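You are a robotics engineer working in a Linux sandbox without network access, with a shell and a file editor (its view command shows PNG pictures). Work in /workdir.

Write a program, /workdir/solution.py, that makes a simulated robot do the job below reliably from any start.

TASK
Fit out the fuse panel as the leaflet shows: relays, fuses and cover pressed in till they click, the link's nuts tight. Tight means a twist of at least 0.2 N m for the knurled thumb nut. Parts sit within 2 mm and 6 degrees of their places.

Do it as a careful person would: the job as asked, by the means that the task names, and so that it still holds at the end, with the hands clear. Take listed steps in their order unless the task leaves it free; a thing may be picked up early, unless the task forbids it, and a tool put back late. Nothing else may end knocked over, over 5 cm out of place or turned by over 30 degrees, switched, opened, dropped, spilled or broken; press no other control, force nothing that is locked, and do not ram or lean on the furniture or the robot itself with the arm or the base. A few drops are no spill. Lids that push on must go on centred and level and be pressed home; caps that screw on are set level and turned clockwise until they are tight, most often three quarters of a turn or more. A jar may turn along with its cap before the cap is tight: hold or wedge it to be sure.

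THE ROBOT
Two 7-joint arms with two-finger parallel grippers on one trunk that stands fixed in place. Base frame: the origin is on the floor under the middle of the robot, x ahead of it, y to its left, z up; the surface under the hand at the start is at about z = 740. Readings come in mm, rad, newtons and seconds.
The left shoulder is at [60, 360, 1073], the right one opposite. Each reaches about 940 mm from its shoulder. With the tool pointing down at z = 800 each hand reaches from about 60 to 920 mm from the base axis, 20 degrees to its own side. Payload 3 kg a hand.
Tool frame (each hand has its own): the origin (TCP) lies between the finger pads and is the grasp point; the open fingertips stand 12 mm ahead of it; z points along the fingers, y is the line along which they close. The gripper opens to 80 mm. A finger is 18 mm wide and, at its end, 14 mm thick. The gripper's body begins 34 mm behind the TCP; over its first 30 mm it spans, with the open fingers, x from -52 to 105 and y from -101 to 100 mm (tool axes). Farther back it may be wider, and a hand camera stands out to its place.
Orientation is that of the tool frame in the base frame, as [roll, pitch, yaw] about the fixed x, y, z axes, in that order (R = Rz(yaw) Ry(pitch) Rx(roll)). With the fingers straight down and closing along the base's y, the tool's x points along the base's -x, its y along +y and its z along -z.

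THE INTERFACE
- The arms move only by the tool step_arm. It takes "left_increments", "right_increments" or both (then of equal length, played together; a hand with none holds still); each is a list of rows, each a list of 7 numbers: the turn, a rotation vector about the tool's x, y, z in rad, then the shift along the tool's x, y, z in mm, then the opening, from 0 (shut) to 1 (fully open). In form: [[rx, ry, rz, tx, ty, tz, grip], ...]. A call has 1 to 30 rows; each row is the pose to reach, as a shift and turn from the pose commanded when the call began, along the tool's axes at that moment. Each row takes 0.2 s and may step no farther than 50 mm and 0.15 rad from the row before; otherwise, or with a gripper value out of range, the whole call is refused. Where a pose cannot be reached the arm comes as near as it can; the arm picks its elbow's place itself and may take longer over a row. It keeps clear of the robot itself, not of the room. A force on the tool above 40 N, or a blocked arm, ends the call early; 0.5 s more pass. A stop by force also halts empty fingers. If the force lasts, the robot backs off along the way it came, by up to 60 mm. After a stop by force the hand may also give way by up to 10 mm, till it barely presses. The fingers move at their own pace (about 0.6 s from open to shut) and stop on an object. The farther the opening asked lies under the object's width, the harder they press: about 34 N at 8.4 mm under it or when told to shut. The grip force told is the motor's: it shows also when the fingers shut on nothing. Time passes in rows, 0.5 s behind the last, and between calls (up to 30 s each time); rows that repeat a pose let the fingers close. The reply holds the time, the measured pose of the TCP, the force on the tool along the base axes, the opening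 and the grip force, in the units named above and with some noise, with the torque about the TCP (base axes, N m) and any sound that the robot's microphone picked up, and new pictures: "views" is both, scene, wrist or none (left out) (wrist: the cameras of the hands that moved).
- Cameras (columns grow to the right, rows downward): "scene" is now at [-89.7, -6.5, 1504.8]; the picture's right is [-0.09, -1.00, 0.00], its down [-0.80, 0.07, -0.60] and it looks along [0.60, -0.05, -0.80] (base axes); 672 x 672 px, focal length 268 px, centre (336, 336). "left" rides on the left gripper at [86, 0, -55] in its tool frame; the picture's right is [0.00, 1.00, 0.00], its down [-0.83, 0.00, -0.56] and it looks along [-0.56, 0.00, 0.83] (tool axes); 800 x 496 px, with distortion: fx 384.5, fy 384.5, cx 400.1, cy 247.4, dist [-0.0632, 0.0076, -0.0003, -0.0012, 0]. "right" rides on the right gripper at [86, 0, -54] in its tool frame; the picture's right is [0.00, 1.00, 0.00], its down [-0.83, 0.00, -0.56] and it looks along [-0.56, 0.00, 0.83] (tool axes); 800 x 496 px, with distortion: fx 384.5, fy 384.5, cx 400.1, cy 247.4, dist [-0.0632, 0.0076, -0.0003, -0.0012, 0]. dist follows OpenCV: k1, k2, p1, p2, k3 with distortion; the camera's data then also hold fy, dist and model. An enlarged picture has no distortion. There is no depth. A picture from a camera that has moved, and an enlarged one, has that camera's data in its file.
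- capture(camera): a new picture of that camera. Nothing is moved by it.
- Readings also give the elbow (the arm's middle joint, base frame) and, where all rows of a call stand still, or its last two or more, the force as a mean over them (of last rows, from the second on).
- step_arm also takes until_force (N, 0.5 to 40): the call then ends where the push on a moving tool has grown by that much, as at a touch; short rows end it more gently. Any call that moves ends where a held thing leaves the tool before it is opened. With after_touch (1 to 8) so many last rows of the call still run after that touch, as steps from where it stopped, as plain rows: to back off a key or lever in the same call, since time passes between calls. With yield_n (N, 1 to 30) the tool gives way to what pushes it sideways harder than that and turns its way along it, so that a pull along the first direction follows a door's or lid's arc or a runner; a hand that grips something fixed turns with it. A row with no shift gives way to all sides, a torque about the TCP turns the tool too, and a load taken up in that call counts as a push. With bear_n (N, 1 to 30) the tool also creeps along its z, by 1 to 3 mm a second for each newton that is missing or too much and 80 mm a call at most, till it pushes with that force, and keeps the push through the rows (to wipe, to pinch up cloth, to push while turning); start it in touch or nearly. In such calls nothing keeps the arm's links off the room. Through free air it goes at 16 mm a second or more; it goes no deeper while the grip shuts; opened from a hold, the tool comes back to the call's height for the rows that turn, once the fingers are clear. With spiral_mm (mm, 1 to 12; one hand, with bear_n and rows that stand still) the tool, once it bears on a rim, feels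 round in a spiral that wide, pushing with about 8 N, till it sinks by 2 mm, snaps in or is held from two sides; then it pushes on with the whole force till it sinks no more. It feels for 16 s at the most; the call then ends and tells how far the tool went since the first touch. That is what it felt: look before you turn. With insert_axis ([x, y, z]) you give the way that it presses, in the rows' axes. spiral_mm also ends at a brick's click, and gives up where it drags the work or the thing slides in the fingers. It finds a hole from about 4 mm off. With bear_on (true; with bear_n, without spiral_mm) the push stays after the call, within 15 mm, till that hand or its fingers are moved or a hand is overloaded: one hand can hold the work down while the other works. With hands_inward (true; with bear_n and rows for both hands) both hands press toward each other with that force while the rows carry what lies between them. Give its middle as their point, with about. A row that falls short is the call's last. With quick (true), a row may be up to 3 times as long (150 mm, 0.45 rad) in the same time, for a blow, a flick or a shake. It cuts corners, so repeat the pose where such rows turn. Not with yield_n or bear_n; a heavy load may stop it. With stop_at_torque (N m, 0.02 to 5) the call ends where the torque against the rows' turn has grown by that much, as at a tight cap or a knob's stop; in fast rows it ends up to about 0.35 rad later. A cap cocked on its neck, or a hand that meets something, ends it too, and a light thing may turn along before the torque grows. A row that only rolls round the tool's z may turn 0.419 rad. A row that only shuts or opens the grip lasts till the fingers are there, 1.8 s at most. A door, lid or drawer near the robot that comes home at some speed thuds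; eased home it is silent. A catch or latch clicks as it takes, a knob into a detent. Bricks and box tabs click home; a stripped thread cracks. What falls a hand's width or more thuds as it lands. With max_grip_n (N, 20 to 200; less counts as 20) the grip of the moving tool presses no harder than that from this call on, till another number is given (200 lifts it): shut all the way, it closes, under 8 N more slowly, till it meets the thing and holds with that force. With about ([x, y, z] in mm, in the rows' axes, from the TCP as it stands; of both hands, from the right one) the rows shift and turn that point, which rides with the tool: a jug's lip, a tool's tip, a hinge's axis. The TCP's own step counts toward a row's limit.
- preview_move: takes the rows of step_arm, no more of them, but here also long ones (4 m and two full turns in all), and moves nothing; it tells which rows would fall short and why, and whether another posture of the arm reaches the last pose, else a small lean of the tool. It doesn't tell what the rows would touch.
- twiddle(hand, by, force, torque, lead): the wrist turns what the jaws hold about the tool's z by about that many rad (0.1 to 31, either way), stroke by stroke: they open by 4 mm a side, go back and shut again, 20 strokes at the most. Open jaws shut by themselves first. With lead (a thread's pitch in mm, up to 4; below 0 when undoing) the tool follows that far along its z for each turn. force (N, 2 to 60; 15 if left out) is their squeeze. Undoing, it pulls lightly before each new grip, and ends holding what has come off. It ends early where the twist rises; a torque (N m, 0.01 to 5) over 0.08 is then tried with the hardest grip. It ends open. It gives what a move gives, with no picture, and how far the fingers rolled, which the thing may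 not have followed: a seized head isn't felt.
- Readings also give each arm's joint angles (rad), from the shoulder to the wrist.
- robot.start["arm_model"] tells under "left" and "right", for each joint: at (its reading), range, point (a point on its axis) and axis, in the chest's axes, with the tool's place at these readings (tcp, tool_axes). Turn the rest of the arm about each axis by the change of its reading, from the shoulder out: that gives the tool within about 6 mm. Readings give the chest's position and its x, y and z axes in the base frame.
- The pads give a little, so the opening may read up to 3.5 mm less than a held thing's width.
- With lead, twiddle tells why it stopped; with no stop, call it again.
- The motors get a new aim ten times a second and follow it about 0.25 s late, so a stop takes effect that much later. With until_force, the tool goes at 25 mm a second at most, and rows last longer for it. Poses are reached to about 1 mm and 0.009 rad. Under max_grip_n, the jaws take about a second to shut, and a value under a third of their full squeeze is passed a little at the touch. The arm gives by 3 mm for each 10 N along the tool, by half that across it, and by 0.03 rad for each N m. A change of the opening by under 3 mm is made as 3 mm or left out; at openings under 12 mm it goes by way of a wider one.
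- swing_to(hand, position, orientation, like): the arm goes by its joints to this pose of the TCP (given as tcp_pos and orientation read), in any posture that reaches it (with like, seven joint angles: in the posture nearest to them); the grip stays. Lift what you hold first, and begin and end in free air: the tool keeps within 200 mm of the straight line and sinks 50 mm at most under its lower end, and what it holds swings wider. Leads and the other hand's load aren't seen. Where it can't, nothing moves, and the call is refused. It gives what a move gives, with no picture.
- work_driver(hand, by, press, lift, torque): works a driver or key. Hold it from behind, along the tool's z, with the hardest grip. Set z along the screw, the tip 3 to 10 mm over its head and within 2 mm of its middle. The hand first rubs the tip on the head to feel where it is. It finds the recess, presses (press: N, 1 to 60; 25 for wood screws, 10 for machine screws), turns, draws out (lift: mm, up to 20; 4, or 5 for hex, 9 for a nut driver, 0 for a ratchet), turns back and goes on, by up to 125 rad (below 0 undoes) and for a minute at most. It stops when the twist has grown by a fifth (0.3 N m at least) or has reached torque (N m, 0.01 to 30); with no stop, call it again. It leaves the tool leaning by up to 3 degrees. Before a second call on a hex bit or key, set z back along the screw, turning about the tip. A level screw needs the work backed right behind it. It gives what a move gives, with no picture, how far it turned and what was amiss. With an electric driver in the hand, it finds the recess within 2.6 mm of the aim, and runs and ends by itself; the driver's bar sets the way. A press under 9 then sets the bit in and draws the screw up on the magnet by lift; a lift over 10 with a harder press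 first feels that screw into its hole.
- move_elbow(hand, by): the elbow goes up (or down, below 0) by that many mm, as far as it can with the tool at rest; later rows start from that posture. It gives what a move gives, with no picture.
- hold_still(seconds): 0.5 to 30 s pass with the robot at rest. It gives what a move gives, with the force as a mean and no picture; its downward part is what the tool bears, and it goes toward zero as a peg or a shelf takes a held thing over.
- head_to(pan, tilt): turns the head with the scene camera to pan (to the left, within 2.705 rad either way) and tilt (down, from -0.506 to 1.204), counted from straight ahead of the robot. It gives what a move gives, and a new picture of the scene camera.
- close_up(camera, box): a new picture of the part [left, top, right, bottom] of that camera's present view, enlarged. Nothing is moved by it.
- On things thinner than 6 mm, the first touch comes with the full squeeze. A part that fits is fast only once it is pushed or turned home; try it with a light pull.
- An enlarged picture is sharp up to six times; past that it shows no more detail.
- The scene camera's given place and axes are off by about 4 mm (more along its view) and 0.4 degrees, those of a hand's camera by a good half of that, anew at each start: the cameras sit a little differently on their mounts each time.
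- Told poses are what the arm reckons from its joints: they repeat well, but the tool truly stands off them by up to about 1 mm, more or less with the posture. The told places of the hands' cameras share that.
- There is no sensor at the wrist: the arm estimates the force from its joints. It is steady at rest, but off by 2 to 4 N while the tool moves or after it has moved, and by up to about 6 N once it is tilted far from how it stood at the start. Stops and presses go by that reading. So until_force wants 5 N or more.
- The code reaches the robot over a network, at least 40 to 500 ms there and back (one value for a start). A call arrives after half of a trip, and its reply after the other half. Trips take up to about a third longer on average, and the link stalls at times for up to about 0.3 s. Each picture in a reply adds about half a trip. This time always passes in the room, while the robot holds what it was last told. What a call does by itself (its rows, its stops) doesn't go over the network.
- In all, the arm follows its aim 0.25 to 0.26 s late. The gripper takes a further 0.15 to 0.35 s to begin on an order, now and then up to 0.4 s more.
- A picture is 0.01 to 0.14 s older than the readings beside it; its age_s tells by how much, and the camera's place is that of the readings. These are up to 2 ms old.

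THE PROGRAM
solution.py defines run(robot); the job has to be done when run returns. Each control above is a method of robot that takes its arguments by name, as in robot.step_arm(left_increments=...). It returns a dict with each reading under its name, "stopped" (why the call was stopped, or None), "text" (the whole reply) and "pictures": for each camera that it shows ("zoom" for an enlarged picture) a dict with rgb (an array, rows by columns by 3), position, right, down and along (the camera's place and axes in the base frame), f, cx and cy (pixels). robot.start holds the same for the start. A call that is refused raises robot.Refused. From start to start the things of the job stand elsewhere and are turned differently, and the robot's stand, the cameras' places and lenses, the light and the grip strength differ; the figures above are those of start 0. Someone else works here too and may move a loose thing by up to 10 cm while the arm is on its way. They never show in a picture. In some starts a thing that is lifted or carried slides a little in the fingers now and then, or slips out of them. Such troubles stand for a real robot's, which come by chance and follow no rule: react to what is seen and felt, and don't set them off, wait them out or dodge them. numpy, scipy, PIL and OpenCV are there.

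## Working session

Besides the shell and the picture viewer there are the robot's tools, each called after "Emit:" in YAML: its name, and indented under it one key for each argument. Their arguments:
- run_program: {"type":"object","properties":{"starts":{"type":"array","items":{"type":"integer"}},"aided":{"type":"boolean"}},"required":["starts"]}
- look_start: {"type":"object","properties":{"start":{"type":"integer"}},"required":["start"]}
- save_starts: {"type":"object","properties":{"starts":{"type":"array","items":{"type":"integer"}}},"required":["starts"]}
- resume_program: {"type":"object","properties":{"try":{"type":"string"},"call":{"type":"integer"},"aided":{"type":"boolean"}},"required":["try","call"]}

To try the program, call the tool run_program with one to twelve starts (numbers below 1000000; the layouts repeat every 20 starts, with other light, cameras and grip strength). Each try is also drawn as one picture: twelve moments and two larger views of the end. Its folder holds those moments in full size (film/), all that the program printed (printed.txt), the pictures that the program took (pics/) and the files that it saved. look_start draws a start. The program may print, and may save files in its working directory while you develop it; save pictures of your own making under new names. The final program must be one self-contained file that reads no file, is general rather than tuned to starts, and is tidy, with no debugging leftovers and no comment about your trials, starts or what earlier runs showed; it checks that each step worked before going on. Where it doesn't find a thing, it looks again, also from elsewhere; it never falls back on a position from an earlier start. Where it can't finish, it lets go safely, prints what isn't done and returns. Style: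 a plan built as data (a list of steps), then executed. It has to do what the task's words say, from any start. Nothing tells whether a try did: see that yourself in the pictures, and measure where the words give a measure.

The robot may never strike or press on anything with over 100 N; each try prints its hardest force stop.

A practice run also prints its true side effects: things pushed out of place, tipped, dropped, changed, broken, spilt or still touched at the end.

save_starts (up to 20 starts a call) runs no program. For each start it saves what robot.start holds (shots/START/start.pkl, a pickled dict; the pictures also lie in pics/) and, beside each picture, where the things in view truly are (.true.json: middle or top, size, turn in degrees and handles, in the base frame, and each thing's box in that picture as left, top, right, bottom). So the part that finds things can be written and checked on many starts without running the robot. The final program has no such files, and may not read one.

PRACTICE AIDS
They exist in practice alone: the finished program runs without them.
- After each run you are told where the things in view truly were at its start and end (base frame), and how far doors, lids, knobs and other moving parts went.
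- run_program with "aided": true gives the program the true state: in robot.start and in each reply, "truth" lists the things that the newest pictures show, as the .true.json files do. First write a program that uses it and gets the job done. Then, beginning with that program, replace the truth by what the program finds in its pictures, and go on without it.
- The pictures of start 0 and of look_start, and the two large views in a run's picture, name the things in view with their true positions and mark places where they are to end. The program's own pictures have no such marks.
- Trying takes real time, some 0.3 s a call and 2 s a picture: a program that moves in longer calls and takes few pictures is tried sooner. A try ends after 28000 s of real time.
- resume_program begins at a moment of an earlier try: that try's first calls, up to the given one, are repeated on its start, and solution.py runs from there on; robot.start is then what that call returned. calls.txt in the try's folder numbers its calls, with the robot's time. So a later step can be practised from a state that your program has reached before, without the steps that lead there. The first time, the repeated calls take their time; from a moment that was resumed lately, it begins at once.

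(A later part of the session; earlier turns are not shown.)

```bash
cd /workdir && cat src/a_math.py src/b_shapes.py
```

```text
"""Fit out the fuse panel: relays, fuses, battery link, thumb nuts and cover.

Lengths are in mm and angles in rad. Poses are 4x4 matrices, in the robot's base
frame unless a name says otherwise. A part's own frame is the one it has once fitted:
x away from the robot, y to the left, z up.
"""
import itertools
from collections import namedtuple

import cv2
import numpy as np
from scipy.spatial.transform import Rotation

# ---------------------------------------------------------------- poses and boxes

X, Y, Z = np.eye(3)
PI = np.pi


def dot(a, b):
    return np.einsum('...i,...i->...', a, b)


def length(v):
    return np.sqrt(dot(v, v))


def unit(v):
    return v / (length(v)[..., None] + 1e-12)


def largest(v):
    return np.maximum(np.maximum(v[..., 0], v[..., 1]), v[..., 2])


def pose(rotation=np.eye(3), position=(0, 0, 0)):
    rotation, position = np.asarray(rotation, float), np.asarray(position, float)
    out = np.zeros(np.broadcast_shapes(rotation.shape[:-2], position.shape[:-1]) + (4, 4))
    out[..., :3, :3], out[..., :3, 3], out[..., 3, 3] = rotation, position, 1
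    return out


def shift(x=0.0, y=0.0, z=0.0):
    return pose(position=np.stack(np.broadcast_arrays(x, y, z), -1))


def turn(vector):
    return pose(Rotation.from_rotvec(vector).as_matrix())


def turns(angles, axis):
    return turn(np.multiply.outer(angles, axis))


HALF_TURN = turn(PI * Z)


def inverse(p):
    back = np.swapaxes(p[..., :3, :3], -1, -2)
    return pose(back, -(back @ p[..., :3, 3:])[..., 0])


def apply(p, points):
    return np.asarray(points) @ np.swapaxes(p[..., :3, :3], -1, -2) + (
        p[:3, 3] if p.ndim == 2 else p[..., None, :3, 3])


def rotation_vector(p):
    return Rotation.from_matrix(p[..., :3, :3]).as_rotvec()


def nudge(six):
    """The pose of a shift (first three numbers) and a rotation vector (last three)."""
    return pose(Rotation.from_rotvec(six[3:]).as_matrix(), six[:3])


def as_six(p):
    return np.r_[p[:3, 3], rotation_vector(p)]


def apart(a, b):
    """Distance and angle between two poses."""
    six = as_six(inverse(a) @ b)
    return length(six[:3]), length(six[3:])


def blend(a, b, share):
    return a @ nudge(share * as_six(inverse(a) @ b))


def raised(p, by):
    return shift(z=by) @ p


def heading(p):
    return np.arctan2(p[1, 0], p[0, 0])


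def pointing_down(yaw=0.0, tilt=0.0):
    """Tool orientation: fingers down, turned by yaw, then tilted about the closing line."""
    return turn(yaw * Z) @ turn((PI + tilt) * Y)


class Boxes:
    """A set of oriented boxes."""

    def __init__(self, poses=(), halves=()):
        self.poses = np.reshape(poses, (-1, 4, 4))
        self.halves = np.reshape(halves, (-1, 3)).astype(float)

    @staticmethod
    def spanning(*spans):
        """Upright boxes, each given by its (low, high) in x, y and z."""
        spans = np.array(spans, float)
        return Boxes(pose(position=spans.mean(2)), np.ptp(spans, axis=2) / 2)

    def __add__(self, other):
        return Boxes(np.r_[self.poses, other.poses], np.r_[self.halves, other.halves])

    def __getitem__(self, which):
        return Boxes(self.poses[which], self.halves[which])

    def __len__(self):
        return len(self.halves)

    def at(self, p):
        return Boxes(p @ self.poses, self.halves)

    def grown(self, by):
        return Boxes(self.poses, self.halves + by)

    def near(self, point, reach):
        return self[length(np.maximum(np.abs(self.local(point)) - self.halves, 0)) < reach]

    def corners(self):
        signs = np.array(list(itertools.product((-1, 1), repeat=3)))
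        return apply(self.poses, signs * self.halves[:, None]).reshape(-1, 3)

    def local(self, points):
        """Points (..., 3) in every box's frame: (..., boxes, 3)."""
        back = inverse(self.poses)
        flat = np.reshape(points, (-1, 3)) @ back[:, :3, :3].reshape(-1, 3).T + back[:, :3, 3].ravel()
        return flat.reshape(np.shape(points)[:-1] + (len(self), 3))

    def distance(self, points):
        """From each point to the nearest box; below zero inside one."""
        out = np.abs(self.local(points)) - self.halves
        signed = length(np.maximum(out, 0)) + np.minimum(largest(out), 0)
        return signed.min(-1, initial=1e3)

    def hide(self, points, eye):
        """Which points lie behind a box as seen from the eye."""
        return self.each_hides(points, eye).any(-1)

    def each_hides(self, points, eye, slack=0.4):
        start = self.local(points)
        way = unit(self.local(eye) - start) + 1e-9
        halves = np.maximum(self.halves - slack, 0.05)
        a, b = (-halves - start) / way, (halves - start) / way
        enter, leave = largest(np.minimum(a, b)), -largest(-np.maximum(a, b))
        reach = length(eye - points)[..., None]
        return (leave > enter) & (leave > 2 * slack) & (enter < reach)

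    def gaps(self, other, places=np.eye(4)[None], far=30.0):
        """Gap (separating axes, at most `far`) of each box to `other`, for each place of this set."""
        mine = (places[:, None] @ self.poses).reshape(-1, 4, 4)
        halves = np.tile(self.halves, (len(places), 1))
        out = np.full(len(mine), float(far))
        rough = length(np.maximum(np.abs(other.local(mine[:, :3, 3])) - other.halves, 0))
        i, j = np.nonzero(rough < length(halves)[:, None] + far)
        rel = inverse(mine[i]) @ other.poses[j]
        r, t, a, b = rel[:, :3, :3], rel[:, :3, 3], halves[i], other.halves[j]
        size = np.abs(r)
        gap = np.maximum(largest(np.abs(t) - a - np.einsum('nij,nj->ni', size, b)),
                         largest(np.abs(np.einsum('nij,ni->nj', r, t)) - b - np.einsum('nij,ni->nj', size, a)))
        for k, m in itertools.product(range(3), repeat=2):
            k1, k2, m1, m2 = (k + 1) % 3, (k + 2) % 3, (m + 1) % 3, (m + 2) % 3
            sine = np.hypot(r[:, k1, m], r[:, k2, m])
            across = (np.abs(t[:, k2] * r[:, k1, m] - t[:, k1] * r[:, k2, m])
                      - a[:, k1] * size[:, k2, m] - a[:, k2] * size[:, k1, m]
                      - b[:, m1] * size[:, k, m2] - b[:, m2] * size[:, k, m1])
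            gap = np.where(sine > 0.02, np.maximum(gap, across / np.maximum(sine, 0.02)), gap)
        np.minimum.at(out, i, gap)
        return out.reshape(len(places), len(self))


# ---------------------------------------------------------------- what the things look like

class Shape:
    """A thing's solid boxes, and points along the edges by which it is recognised."""

    def __init__(self, spacing=2.0):
        self.spacing = spacing
        self.rows = []
        self.solid = Boxes()
        self.opaque = Boxes()

    def edge(self, points, tangents, first, second, radius=0.0, crease=1.0, tinted=True):
        """Edge points between two faces with these normals; a crease weighs less than an outline."""
        for row in zip(*np.broadcast_arrays(points, tangents, first, second)):
            self.rows.append(np.r_[np.ravel(row), radius, crease, tinted])

    def line(self, a, b, first, second, margin=0.0, **look):
        a, b = np.array(a, float), np.array(b, float)
        span = length(b - a) - 2 * margin
        count = int(round(span / self.spacing))
        steps = margin + (np.arange(count) + 0.5) * span / max(count, 1)
        self.edge(a + steps[:, None] * unit(b - a), unit(b - a), first, second, **look)

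    def box(self, centre, half, radius=0.0, margin=0.5, along=(0, 1, 2), without=None, opaque=True, **look):
        """A box with rounded edges; the edges round the face that looks toward `without` are left out."""
        centre, half, axes = np.array(centre, float), np.array(half, float), np.eye(3)
        for k, a, b in itertools.product(along, (-1, 1), (-1, 1)):
            first, second = a * axes[(k + 1) % 3], b * axes[(k + 2) % 3]
            if without is None or (first + second) @ without < 0.5:
                middle = centre + (first + second) * (half - radius)
                self.line(middle - axes[k] * half, middle + axes[k] * half, first, second,
                          margin + radius, radius=radius, **look)
        self.solid += Boxes(shift(*centre), half)
        if opaque:
            self.opaque += Boxes(shift(*centre), half - 0.3 * radius)
        return self

    def rectangle(self, centre, half_x, half_y, **look):
        """An outline on a level face."""
        corners = np.array(centre) + np.array([(-1, -1, 0), (1, -1, 0), (1, 1, 0), (-1, 1, 0)]) * (half_x, half_y, 0)
        for a, b in zip(corners, np.roll(corners, 1, axis=0)):
            self.line(a, b, Z, Z, 1.0, **look)

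    def ring(self, centre, size, face=Z, flat=False, **look):
        angles = np.linspace(0, 2 * PI, max(12, int(2 * PI * size / self.spacing)), endpoint=False)
        out = np.c_[np.cos(angles), np.sin(angles), 0 * angles]
        self.edge(np.array(centre) + size * out, np.cross(Z, out), face, face if flat else out, **look)

    def cylinder(self, size, low, high, **look):
        step = PI / 12
        for angle in np.arange(24) * step:
            out, first, second = ([np.cos(a), np.sin(a), 0] for a in (angle, angle - step / 2, angle + step / 2))
            foot = size * np.array(out)
            self.line(foot + low * Z, foot + high * Z, first, second, 1.0, crease=0.0, **look)
        bars = np.array([shift(z=(low + high) / 2) @ turn(k * PI / 6 * Z) for k in range(6)])
        self.solid += Boxes(bars, [(size, size * 0.27, (high - low) / 2)] * 6)
        self.opaque += Boxes(bars, [(size * 0.96, size * 0.26, (high - low) / 2)] * 6)

    def done(self):
        rows = np.array(self.rows)
        self.points, self.tangents, self.first, self.second = (rows[:, k:k + 3] for k in (0, 3, 6, 9))
        self.radius, self.crease, self.tinted = rows[:, 12], rows[:, 13], rows[:, 14] > 0
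        self.size = np.linalg.norm(self.solid.corners(), axis=1).max(initial=0)
        return self


def plug_shape(half, radius, pin_half, pin_places):
    """A fuse or relay: origin in the middle of the body, blades pointing down."""
    shape = Shape().box((0, 0, 0), half, radius, crease=0.5)
    long = 2 * pin_half[2]
    for x, y in pin_places:
        top = np.array([x, y, -half[2]])
        for side in (-1, 1):
            rim = top + side * pin_half[0] * X
            for face in (Y, -Y):
                shape.line(rim + pin_half[1] * face, rim + pin_half[1] * face - (long - 1.5) * Z,
                           side * X, face, 0.5, crease=0.0, tinted=False)
        for face in (Y, -Y):
            tip = top - long * Z
            shape.line(tip - (pin_half[0] - 1.5) * X, tip + (pin_half[0] - 1.5) * X, -Z, face,
                       crease=0.0, tinted=False)
        pin = Boxes(shift(*(top - long / 2 * Z)), pin_half)
        shape.solid += pin
        shape.opaque += pin
    return shape.done()


def link_shape():
    shape = Shape(2.5).box((0, 0, -6.5), (39.8, 9, 1.5), margin=4.0, along=(0, 1), crease=0.5, tinted=False)
    shape.spacing = 1.5
    shape.box((0, 0, 0), (6.9, 9.45, 5), 1.2, crease=0.3)
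    for x in (-30, 30):
        shape.ring((x, 0, -5), 3.35, flat=True, tinted=False)
    return shape.done()


def nut_shape():
    """Origin in the middle of the knob; the brass shank points down."""
    shape = Shape()
    shape.cylinder(12.8, -5, 5)
    shape.ring((0, 0, 4.4), 12.1, radius=0.6, crease=0.5)
    shape.ring((0, 0, -4.4), 12.1, -Z, radius=0.6, crease=0.5)
    shape.cylinder(7, -17, -5, tinted=False)
    shape.ring((0, 0, -17), 7, -Z, crease=0.5, tinted=False)
    shape.ring((0, 0, -17), 3, -Z, flat=True, tinted=False)
    return shape.done()


def cover_shape():
    return Shape(4.0).box((0, 0, 0), (22.2, 75, 14.6), margin=2.0, opaque=False, crease=0.6).done()


RELAY_PLACES = [(48, y) for y in (84, 36, -12)]
FUSE_PLACES = [(-28, y) for y in (96, 72, 48, 24, 0, -24)]
STUD_PLACES = [(30, -88), (-30, -88)]


def panel_shape():
    """Origin on the bench under the middle of the plate."""
    shape = Shape(4.0).box((0, 0, 4), (67.8, 124.8, 4), 0.8, 3.0, along=(0, 1), without=-Z, crease=0.0)
    for x, y in RELAY_PLACES:
        shape.box((x, y, 16.5), (15.3, 17.3, 8.5), margin=1.0, crease=0.5)
    shape.box((-28, 36, 13.3), (23, 76, 5.3), margin=1.0, crease=0.3)
    shape.box((-28, 36, 22.9), (19.15, 71.8, 4.3), margin=1.0, without=-Z, crease=0.3)
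    for x, y in FUSE_PLACES:
        shape.rectangle((x, y, 27.2), 16.1, 5.95, crease=0.3)
    shape.box((0, -88, 13.9), (45.9, 14.8, 5.9), margin=5.0, along=(0, 1), crease=0.0)
    for x, y in STUD_PLACES:
        shape.ring((x, y, 20.8), 7.95, flat=True, crease=0.5)
        shape.solid += Boxes(shift(x, y, 26), (3, 3, 6))
    return shape.done()


FUSE_HOLDERS = [(x, y) for x in (-60, 10) for y in (-50, 0, 50)]
RELAY_HOLDERS = [(78, y) for y in (-60, 0, 60)]


def board_shape(half_y, holders=()):
    shape = Shape(6.0).box((0, 0, 3), (110, half_y, 3), margin=3.0, along=(0, 1), opaque=False, crease=0.0)
    shape.spacing = 5.0
    for (x, y), half in holders:
        shape.box((x, y, 12.8), half + (6.8,), crease=0.5, tinted=False)
    return shape.done()


def leaflet_shape():
    """Origin under the middle of the sheet's lower edge; the sheet leans back on its stand."""
    shape = Shape(8.0)
    lean = turn(0.47 * Y)
    up, face = lean[:3, 2], -lean[:3, 0]
    shape.line(-210 * Y + 2 * Z, 210 * Y + 2 * Z, face, -up, crease=0.5)
    for side in (Y, -Y):
        shape.line(210 * side, 210 * side + 290 * up, face, side)
    shape.solid = shape.opaque = Boxes(lean @ shift(4, 0, 149), (5, 210, 149)) + Boxes(shift(100, 0, 4), (97, 210, 4))
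    return shape.done()


def finger_marks(opening):
    """The sharp edges of the two pads as the hand's camera sees them, in the tool frame."""
    shape = Shape(1.0)
    edges = np.array([[(8.6, 9.78, -4), (8.6, 9.78, 9.5)], [(7, 8.58, -4.46), (-7, 8.58, -4.46)],
                      [(-8.52, 1, -4.46), (-8.83, 7, -4.46)], [(8, 3, 11.41), (8, 13, 11.56)],
                      [(8.6, 14.65, -3), (8.6, 14.56, 9.5)]]) + Y * opening / 2
    for a, b in np.r_[edges, edges * (1, -1, 1)]:
        shape.line(a, b, X, X)
    return shape.done()


FUSE = plug_shape((14.55, 4.45, 10.8), 0.6, (4.05, 0.4, 6.35), [(-8.15, 0), (8.15, 0)])
RELAY = plug_shape((12, 14, 13.5), 0.8, (3.1, 0.55, 5.5), list(itertools.product((-6, 6), (-7.5, 7.5))))
LINK, NUT, COVER, PANEL, LEAFLET = link_shape(), nut_shape(), cover_shape(), panel_shape(), leaflet_shape()
RACK = board_shape(85, [(p, (17, 7)) for p in FUSE_HOLDERS] + [(p, (14, 16)) for p in RELAY_HOLDERS])
BOARD = board_shape(90)
BENCH_HEIGHT = 740.0

# The workplace round the panel, in the panel's frame: bench, side wall, back wall and the things left of the rack.
BENCH = Boxes.spanning([(-240, 560), (-445, 1400), (-60, 0)])
ROOM = Boxes.spanning([(-1500, 700), (-645, -445), (-700, 1500)], [(560, 760), (-645, 1500), (-700, 1500)],
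                      [(20, 500), (440, 1400), (0, 110)])
WORK_AREA = ((-235, 300), (-440, 470))
```

```bash
cd /workdir && cat src/c_vision.py src/c_vision2.py
```

```text
# ---------------------------------------------------------------- pictures and model fitting

class Lens:
    """What has been learnt about one camera: its true seat on the mount and its colour cast."""

    def __init__(self):
        self.error = np.eye(4)
        self.balance = np.ones(3, np.float32)

    def learn_cast(self, pictures):
        """Take the pale parts of these pictures, which are mostly bench, for neutral."""
        rgb = np.concatenate([picture.rgb[::8, ::8].reshape(-1, 3) for picture in pictures]).astype(np.float32) + 1
        shares = rgb / rgb.mean(1, keepdims=True)
        pale = (np.ptp(shares, axis=1) < 0.25) & (rgb.mean(1) > 0.6 * np.median(rgb)) & (rgb.max(1) < 250)
        if pale.any():
            self.balance = 1 / np.median(shares[pale], axis=0)


def told_pose(data):
    u, _, v = np.linalg.svd(np.c_[data['right'], data['down'], data['along']])
    return pose(u @ v, data['position'])


def project(camera, f, centre, points):
    """Pixels and depths of points for a pinhole camera with this pose."""
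    local = (points - camera[:3, 3]) @ camera[:3, :3]
    depth = np.maximum(local[..., 2], 1e-3)
    return centre + f * local[..., :2] / depth[..., None], depth


def ramp(value, low, high):
    return np.clip((value - low) / (high - low), 0, 1)


class Picture:
    """An undistorted picture, its camera, and the parts of the robot that stood in its view."""

    def __init__(self, data, lens, robot_boxes, tool=None):
        self.rgb, self.lens, self.robot_boxes, self.tool = data['rgb'], lens, robot_boxes, tool
        self.told = told_pose(data)
        self.f, self.centre = data['f'], np.array([data['cx'], data['cy']])
        self.size = np.array(self.rgb.shape[1::-1])
        self.cache = {}

    @property
    def pose(self):
        return self.told @ self.lens.error

    def project(self, points):
        return project(self.pose, self.f, self.centre, points)

    def inside(self, pixels, border=0.0):
        within = (pixels > border) & (pixels < self.size - 1 - border)
        return within[..., 0] & within[..., 1]

    def shows(self, point, border=10.0):
        return self.inside(self.project(point)[0], border)

    def free_of(self, boxes):
        """A mask that is 0 where the robot or these boxes appear, and 1 elsewhere."""
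        mask = np.ones(self.rgb.shape[:2], np.float32)
        pixels, depth = self.project((boxes + self.robot_boxes).corners().reshape(-1, 8, 3))
        for corners in pixels[depth.min(1) > 5]:
            cv2.fillConvexPoly(mask, cv2.convexHull(corners.clip(-9999, 9999).astype(np.int32)), 0.0)
        return mask

    def cached(self, key, make):
        if key not in self.cache:
            self.cache[key] = make()
        return self.cache[key]

    def tone(self, blur):
        """Colours with the dark ones spread out, smoothed by `blur` pixels."""
        curve = (np.arange(256, dtype=np.float32) / 255) ** 0.6
        return self.cached(('tone', blur), lambda: cv2.GaussianBlur(curve[self.rgb], (0, 0), blur))

    def grain(self, blur):
        tone = self.tone(blur)
        return self.cached(('grain', blur),
                           lambda: np.median(np.linalg.norm(tone[::4, 2::4] - tone[::4, :-2:4], axis=2)))

    def colours(self):
        """Hue in degrees, saturation, and brightness against that of the surroundings."""
        rgb = cv2.GaussianBlur(self.rgb.astype(np.float32) / 255, (0, 0), 1.0) * self.lens.balance
        hue, saturation, value = cv2.split(cv2.cvtColor(rgb, cv2.COLOR_RGB2HSV))
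        small = cv2.resize(value, None, fx=0.125, fy=0.125, interpolation=cv2.INTER_AREA)
        bright = np.maximum(small, np.percentile(small, 45))
        around = cv2.resize(cv2.GaussianBlur(bright, (0, 0), 14), tuple(self.size))
        return hue, saturation, value / around

    def likeness(self, colour):
        """For each pixel, from 0 to 1, how much it looks like this colour."""
        def make():
            hue, saturation, value = self.cached('colours', self.colours)
            centre, width, saturations, values = COLOURS[colour]
            off = np.abs((hue - centre + 180) % 360 - 180)
            out = ramp(off, width + 5, width)
            for x, (a, b, c, d) in ((saturation, saturations), (value, values)):
                out = out * np.minimum(ramp(x, a, b), ramp(x, d, c))
            return out.astype(np.float32)
        return self.cached(colour, make)


# Hue and its half width; then where saturation and brightness begin to fit, fit, cease to fit and no longer do.
COLOURS = {
    'green': (130, 25, (0.08, 0.25, 8, 9), (0.15, 0.3, 8, 9)),
    'yellow': (53, 10, (0.25, 0.5, 8, 9), (0.25, 0.5, 8, 9)),
    'orange': (23, 7, (0.45, 0.65, 8, 9), (0.25, 0.5, 8, 9)),
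    'red': (2, 9, (0.25, 0.45, 8, 9), (0.15, 0.3, 8, 9)),
    'blue': (220, 14, (0.15, 0.35, 8, 9), (0.1, 0.2, 8, 9)),
    'black': (0, 180, (-2, -1, 0.35, 0.5), (-2, -1, 0.36, 0.52)),
    'grey': (0, 180, (-2, -1, 0.12, 0.25), (0.15, 0.28, 0.88, 1.02)),
    'wood': (34, 8, (0.15, 0.3, 0.6, 0.7), (0.3, 0.5, 8, 9)),
}


def sample(image, pixels):
    """Bilinear values of an image at pixels (..., 2)."""
    flat = pixels.reshape(-1, 2).astype(np.float32)
    padded = np.zeros((len(flat) // 1024 * 1024 + 1024, 2), np.float32)
    padded[:len(flat)] = flat
    out = cv2.remap(image, padded.reshape(-1, 1024, 2), None, cv2.INTER_LINEAR, borderMode=cv2.BORDER_REPLICATE)
    return out.reshape((-1,) + image.shape[2:])[:len(flat)].reshape(pixels.shape[:-1] + image.shape[2:])


Outline = namedtuple('Outline', 'which points pixels normals depth weight rim tinted')


def outline(shape, poses, picture, screens):
    """The edge points of a shape, at each of several poses, that the picture should show."""
    eye = picture.pose[:3, 3]
    eyes = apply(inverse(poses), eye[None])[:, 0]
    sight = unit(eyes[:, None] - shape.points)
    a, b = dot(sight, shape.first), dot(sight, shape.second)
    rim = (a > 0) != (b > 0)
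    weight = np.where(rim, 1.0, shape.crease * (np.minimum(a, b) > 0.12))
    weight = weight * np.sqrt(1 - np.minimum(dot(sight, shape.tangents) ** 2, 1))
    which, k = np.nonzero(weight > 0.15)
    rim, weight = rim[which, k], weight[which, k]
    corner = shape.first[k] + shape.second[k]
    out = unit(np.cross(shape.tangents[k], sight[which, k]))
    out *= np.where(dot(out, corner) < 0, -1, 1)[:, None]
    local = shape.points[k] + shape.radius[k, None] * np.where(rim[:, None], out, unit(corner))
    points = np.einsum('nij,nj->ni', poses[which, :3, :3], local) + poses[which, :3, 3]
    pixels, depth = picture.project(points)
    keep = picture.inside(pixels, 5)
    keep[keep] = ~shape.opaque.hide(local[keep], eyes[which[keep]])
    screens = screens + picture.robot_boxes
    near = screens.grown(shape.size + 1).each_hides(poses[:, :3, 3], eye).any(0)
    keep[keep] = ~screens[near].hide(points[keep], eye)
    along = np.einsum('nij,nj->ni', poses[which, :3, :3], shape.tangents[k])
    outward = np.einsum('nij,nj->ni', poses[which, :3, :3], out)
    normals = unit(picture.project(points + 0.1 * along)[0] - pixels)[:, ::-1] * (1, -1)
    normals *= np.where(dot(picture.project(points + 0.1 * outward)[0] - pixels, normals) < 0, -1, 1)[:, None]
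    return Outline(*(x[keep] for x in (which, points, pixels, normals, depth, weight, rim, shape.tinted[k])))


def nearest_edges(picture, line, offsets, window, colour):
    """Search across each outline point for the picture's edge: how far off (pixels) and how clear it is."""
    reach = max(2.0, window * picture.f / np.median(line.depth))
    step = max(0.5, reach / 8)
    blur = 0.8 if step < 1.2 else 1.5 if step < 2.5 else 3.0
    span = max(1, int(round(0.9 / step)))
    count = int(np.ceil(reach / step)) + span + 1
    steps = np.arange(-count, count + 1) * step
    across = (line.pixels + offsets)[:, None] + line.normals[:, None] * steps[:, None]
    along = line.normals[:, None, ::-1] * (1, -1) * 2.2 * blur
    profile = sum(sample(picture.tone(blur), across + k * along) for k in (-1, 0, 1)) / 3
    slope = length(profile[:, 2 * span:] - profile[:, :-2 * span])
    steps = steps[span + 1:-span - 1]
    before, middle, after = slope[:, :-2], slope[:, 1:-1], slope[:, 2:]
    floor = 0.008 + 1.5 * picture.grain(blur)
    clear = middle ** 2 / (middle ** 2 + floor ** 2) * (middle > before) * (middle >= after)
    if colour is not None:
        like = picture.likeness(colour)
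        depth = line.normals[:, None] * (2.5 + 1.2 * step)
        centres = across[:, span + 1:-span - 1]
        within, beyond = sample(like, centres - depth), sample(like, centres + depth)
        fits = np.where(line.rim[:, None], within * (1 - 0.6 * beyond), np.maximum(within, beyond))
        clear = clear * np.where(line.tinted[:, None], 0.45 + 0.55 * fits, 1 - 0.5 * np.minimum(within, beyond))
    best = (clear * middle ** 0.3 * np.exp(-0.5 * (steps / (0.6 * reach)) ** 2)).argmax(1)
    a, b, c, clear = (x[np.arange(len(best)), best] for x in (before, middle, after, clear))
    return steps[best] + step * np.clip(0.5 * (a - c) / np.minimum(a - 2 * b + c, -1e-9), -1, 1), clear, reach


def edge_rates(picture, line, origins):
    """How many pixels each outline point moves across its edge for a shift of it, and for a turn about an origin."""
    slant = (line.pixels - picture.centre) / picture.f
    rates = np.c_[line.normals, -dot(line.normals, slant)] * (picture.f / line.depth)[:, None]
    rates = rates @ picture.pose[:3, :3].T
    return np.c_[rates, np.cross(line.points - origins, rates)]


Fit = namedtuple('Fit', 'pose support evidence amount')
FREE = (30, 30, 30, 1, 1, 1)
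FLAT = (30, 30, 0.02, 1e-4, 1e-4, 1)
COARSE, FINE = (4, 4, 3, 2, 1.5, 1, 0.7, 0.5), (1.5, 1, 0.7, 0.5, 0.35)


def fit(shape, guesses, pictures, screens=Boxes(), colour=None, windows=COARSE, freedom=FREE, axes=np.eye(3),
        slop=0.5):
    """Pull each guessed pose onto the pictures' edges; returns the fits, the best first.

    `freedom` is how far a pose may stray along and about `axes`. Every picture may sit
    `slop` mm off, since the arm's idea of its pose changes with its posture.
    A fit's amount is how much of its edges should show, its support the share of them
    that was found, and its evidence what speaks for it less what speaks against it.
    """
    poses = np.reshape(guesses, (-1, 4, 4)).copy()
    n, size = len(poses), 6 + 2 * len(pictures)
    state = np.zeros((n, size))
    spread = np.r_[freedom, [slop] * (size - 6)]
    for window in tuple(windows) + (None,):
        normal, pull = np.tile(np.diag(spread ** -2.0), (n, 1, 1)), -state / spread ** 2
        found, total = np.zeros(n), np.zeros(n)
        for index, picture in enumerate(pictures):
            line = outline(shape, poses, picture, screens)
            if not len(line.which):
                continue
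            scale = picture.f / np.median(line.depth)
            columns = np.r_[:6, 6 + 2 * index, 7 + 2 * index]
            off, clear, reach = nearest_edges(picture, line, state[line.which][:, columns[6:]] * scale,
                                              window or 0.5, colour)
            tolerance = max(0.9, 0.3 * scale)
            found += np.bincount(line.which, line.weight * clear * np.exp(-0.5 * (off / tolerance) ** 2), n)
            total += np.bincount(line.which, line.weight, n)
            rates = edge_rates(picture, line, poses[line.which, :3, 3])
            rates = np.c_[rates[:, :3] @ axes, rates[:, 3:] @ axes, line.normals * scale]
            weight = line.weight * clear / (1 + (off / (0.35 * reach)) ** 2) / (0.5 + 0.2 * reach) ** 2
            bounds = np.searchsorted(line.which, np.arange(n + 1))
            for k in range(n):
                rows = slice(bounds[k], bounds[k + 1])
                weighted = rates[rows].T * weight[rows]
                normal[k][np.ix_(columns, columns)] += weighted @ rates[rows]
                pull[k, columns] += weighted @ off[rows]
        if window is not None:
            damping = np.diag(np.r_[[1 / window ** 2] * 3, [(shape.size / 2 / window) ** 2] * 3, np.zeros(size - 6)])
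            change = np.linalg.solve(normal + 0.5 * damping, pull[..., None])[..., 0]
            state += change
            poses[:, :3, 3] += change[:, :3] @ axes.T
            poses[:, :3, :3] = Rotation.from_rotvec(change[:, 3:6] @ axes.T).as_matrix() @ poses[:, :3, :3]
    fits = [Fit(p, f / (t + 5), f - 0.35 * t, t) for p, f, t in zip(poses, found, total)]
    return sorted(fits, key=lambda one: -one.evidence)


CELL = 2.5


Patches = namedtuple('Patches', 'picture like free')


def patches(pictures, colour, known=Boxes(), outlined=False):
    """Where the pictures show a colour, known things apart; `outlined` leaves out shadows, which have no sharp rim."""
    found = []
    for picture in pictures:
        like, free = picture.likeness(colour), picture.free_of(known)
        if outlined:
            tone = picture.tone(1.2).mean(2)
            detail = np.abs(tone - cv2.GaussianBlur(tone, (0, 0), 1.5))
            sharp = cv2.erode((detail > 0.003 + 3 * np.median(detail)) * free, np.ones((2, 2)))
            reach = 14 * picture.f / max(100, (picture.pose[2, 3] - BENCH_HEIGHT) / 0.85)
            outside = cv2.distanceTransform((sharp < 0.5).astype(np.uint8), cv2.DIST_L2, 5) > reach
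            like = like * (cv2.distanceTransform((~outside).astype(np.uint8), cv2.DIST_L2, 5) > reach)
        found.append(Patches(picture, like.astype(np.float32), free))
    return found


def top_view(views, frame, area, height):
    """A level map of how much each place looks like the patches' colour, and of how well it was seen at all."""
    xs, ys = (np.arange(low, high, CELL) for low, high in area)
    grid = apply(frame, np.stack(np.broadcast_arrays(xs[:, None], ys, height), -1).reshape(-1, 3))
    like, seen = np.zeros((2, len(grid)), np.float32)
    for view in views:
        pixels = view.picture.project(grid)[0]
        within = view.picture.inside(pixels)
        weight = sample(view.free, pixels[within])
        like[within] += weight * sample(view.like, pixels[within])
        seen[within] += weight
    often = np.minimum(seen / min(2, len(views)), 1) ** 2
    return (like / (seen + 0.05)).reshape(len(xs), -1), often.reshape(len(xs), -1)


def mean_over(patch, image):
    return cv2.filter2D(image, -1, (patch / patch.sum()).astype(np.float32), borderType=cv2.BORDER_CONSTANT)


def places(views, footprint, frame, area, heights, yaws=(0.0,), count=4, rim=14.0):
    """Where a patch with this footprint stands out from its surroundings: (score, pose), best first."""
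    size = np.linalg.norm(footprint.corners()[:, :2], axis=1).max()
    steps = np.arange(-int((size + rim) / CELL), int((size + rim) / CELL) + 1) * CELL
    around = np.stack(np.broadcast_arrays(steps[:, None], steps, 0.0), -1)
    flat = Boxes(pose(footprint.poses[:, :3, :3], footprint.poses[:, :3, 3] * (1, 1, 0)), footprint.halves)
    outside = [flat.at(turn(yaw * Z)).distance(around) for yaw in yaws]
    scores = []
    for height in heights:
        like, seen = top_view(views, frame, area, height)
        for distance in outside:
            within, beyond = distance <= 0, (distance > 0.5 * rim) & (distance < rim)
            scores.append(mean_over(within, like * seen) / (mean_over(within, seen) + 0.2)
                          - (mean_over(beyond, like * seen) + 0.05) / (mean_over(beyond, seen) + 0.1))
    which, best = np.argmax(scores, axis=0), np.max(scores, axis=0)
    found = []
    for _ in range(count):
        i, j = np.unravel_index(best.argmax(), best.shape)
        level, yaw = divmod(which[i, j], len(yaws))
        spot = shift(area[0][0] + i * CELL, area[1][0] + j * CELL, heights[level])
        found.append((best[i, j], frame @ spot @ turn(yaws[yaw] * Z)))
        cv2.circle(best, (int(j), int(i)), int(max(22, 0.3 * size) / CELL), -1.0, -1)
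    return found


# ---------------------------------------------------------------- recognising the parts

def directions(count):
    """Unit vectors spread evenly over the sphere."""
    heights, angles = np.linspace(-1, 1, 2 * count + 1)[1::2], np.arange(count) * 2.399963
    return np.c_[np.sqrt(1 - heights ** 2) * np.cos(angles), np.sqrt(1 - heights ** 2) * np.sin(angles), heights]


def turn_onto(a, b):
    """The shortest turn that takes one direction to another."""
    axis = np.cross(a, b)
    axis = unit(axis) if np.linalg.norm(axis) > 1e-6 else unit(np.cross(a, [0.6, 0.8, 0.001]))
    return turn(axis * np.arccos(np.clip(np.dot(unit(a), unit(b)), -1, 1)))


def attitudes(ups, yaws, span=2 * PI):
    """Orientations that bring each of these directions of a part upward, at evenly spread headings."""
    return [turn(k * span / yaws * Z) @ turn_onto(unit(np.array(up, float)), Z) for up in ups for k in range(yaws)]


DICE = np.random.default_rng(0)
CUBE_TURNS = pose(Rotation.create_group('O').as_matrix())


def centre_of(views, spot, radius):
    """The point near a spot on which the pictures' patches agree."""
    steps = np.linspace(-1, 1, 21)
    disc = np.array([p for p in itertools.product(steps, steps) if np.hypot(*p) <= 1])
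    for _ in range(4):
        normal, pull = 0.02 * np.eye(3), 0.02 * spot
        for picture, likeness, _ in views:
            pixel, depth = picture.project(spot)
            pixels = pixel + disc * radius * picture.f / depth
            like = sample(likeness, pixels) * picture.inside(pixels)
            slant = (like @ pixels / (like.sum() + 1e-6) - picture.centre) / picture.f
            ray = unit(picture.pose[:3, :3] @ np.r_[slant, 1])
            across = (np.eye(3) - np.outer(ray, ray)) * like.mean() * picture.inside(pixels).mean() ** 6 * 4
            normal, pull = normal + across, pull + across @ picture.pose[:3, 3]
        spot = np.linalg.solve(normal, pull)
    return spot


def colour_share(kind, colour, place, pictures, screens):
    """How much of a part's body shows its colour in the pictures."""
    points = apply(place, np.array(list(itertools.product((-0.6, 0, 0.6), repeat=3))) * kind.body)
    shares = []
    for picture in pictures:
        pixels = picture.project(points)[0]
        seen = picture.inside(pixels) & ~(screens + picture.robot_boxes).hide(points, picture.pose[:3, 3])
        shares += list(sample(picture.likeness(colour), pixels[seen]))
    return np.sum(shares) / (len(shares) + 3)


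def distinct(fits, count):
    kept = []
    for one in fits:
        if len(kept) < count and all(np.any(np.array(apart(one.pose, other.pose)) > (3, 0.2)) for other in kept):
            kept.append(one)
    return kept


def shaken(p, by, count):
    """Poses strewn round this one by about `by` mm."""
    sixes = DICE.normal(size=(count, 6)) * by * np.repeat([1, 0.08], 3)
    return [shift(*six[:3]) @ p @ turn(six[3:]) for six in sixes]


def height_over(ground, shape, poses):
    return ground.distance(apply(poses, shape.solid.corners())).min(-1)


def recognise(kind, colour, spot, pictures, screens, ground):
    """The pose in which a part of this kind best explains the pictures round a spot."""
    guesses = [shift(*spot) @ attitude for attitude in kind.attitudes]
    lifted = [shift(*DICE.normal(0, 2.5, 2), 12) @ p for p in guesses]
    guesses += [raised(p, -above) for p, above in zip(lifted, height_over(ground, kind.shape, np.array(lifted)))]
    fits = fit(kind.shape, guesses, pictures, screens, colour, windows=(8, 6, 5, 4, 3))
    fits = fit(kind.shape, [one.pose for one in distinct(fits, 20)], pictures, screens, colour)
    for attempt in range(4):
        guesses = [one.pose @ other_way for one in distinct(fits, 2) for other_way in kind.lookalikes]
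        guesses += [p for one in distinct(fits, 4) for p in [one.pose] + shaken(one.pose, 2.5, 8)]
        fits = fit(kind.shape, guesses, pictures, screens, colour, windows=COARSE[2:])
        sunk = -height_over(ground, kind.shape, np.array([one.pose for one in fits]))
        fits = [fits[k] for k in np.argsort([-one.evidence for one in fits] * (1 - ramp(sunk, 4, 9)))]
        if not 0.3 + 0.08 * attempt < fits[0].support < 0.75 - 0.04 * attempt:
            break
    return fits[0]


def lid_places(pictures, half_x, half_y, frame, area, height, known, count=5):
    """Where the pictures show the four edges of a level rectangle: (score, pose), best first."""
    xs, ys = (np.arange(low, high, 1.0) for low, high in area)
    grid = apply(frame, np.stack(np.broadcast_arrays(xs[:, None], ys, height), -1).reshape(-1, 3))
    views = []
    for picture in pictures:
        pixels = picture.project(grid)[0].reshape(len(xs), -1, 2)
        seen = sample(picture.free_of(known), pixels) * picture.inside(pixels, 6)
        tone = sample(picture.tone(1.5), pixels)
        slopes = [cv2.Sobel(tone, -1, *d) / 8 for d in ((0, 1), (1, 0))]
        views.append((seen.astype(np.float32), *((a * b).sum(-1) for a, b in itertools.combinations_with_replacement(slopes, 2))))
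    seen = sum(view[0] for view in views)
    yaws, scores = np.arange(0, PI, 0.04), []
    reach = int(np.hypot(half_x, half_y) / 2) + 2
    for yaw in yaws:
        sides = []
        for angle, offset, half in ((yaw, half_x, half_y), (yaw + PI / 2, half_y, half_x)):
            c, s = np.cos(angle), np.sin(angle)
            edge = 0
            for weight, xx, xy, yy in views:
                across = np.float32(c * c) * xx + np.float32(2 * c * s) * xy + np.float32(s * s) * yy
                clear = np.maximum(5 * across - 4 * (xx + yy), 0) / (xx + yy + np.float32(0.006 ** 2))
                edge = edge + weight * cv2.dilate(clear, np.ones((3, 3)))
            edge = cv2.resize(edge / (seen + 0.5), None, fx=0.5, fy=0.5, interpolation=cv2.INTER_AREA)
            for side in (offset, -offset):
                steps = np.linspace(-half, half, 150)[:, None] * (-s, c) + side * np.array([c, s])
                kernel = np.zeros((2 * reach + 1,) * 2, np.float32)
                np.add.at(kernel, tuple((steps / 2 + reach).round().astype(int).T), 1 / 150)
                sides.append(cv2.filter2D(edge, -1, kernel, borderType=cv2.BORDER_CONSTANT))
        scores.append(np.prod(np.array(sides) + 0.1, axis=0) ** 0.25 - 0.1)
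    which, best = np.argmax(scores, axis=0), np.max(scores, axis=0)
    found = []
    for _ in range(count):
        i, j = np.unravel_index(best.argmax(), best.shape)
        spot = shift(xs[0] + 2 * i + 0.5, ys[0] + 2 * j + 0.5, height)
        found.append((best[i, j], frame @ spot @ turn(yaws[which[i, j]] * Z)))
        cv2.circle(best, (int(j), int(i)), 4, -1.0, -1)
    return found
```

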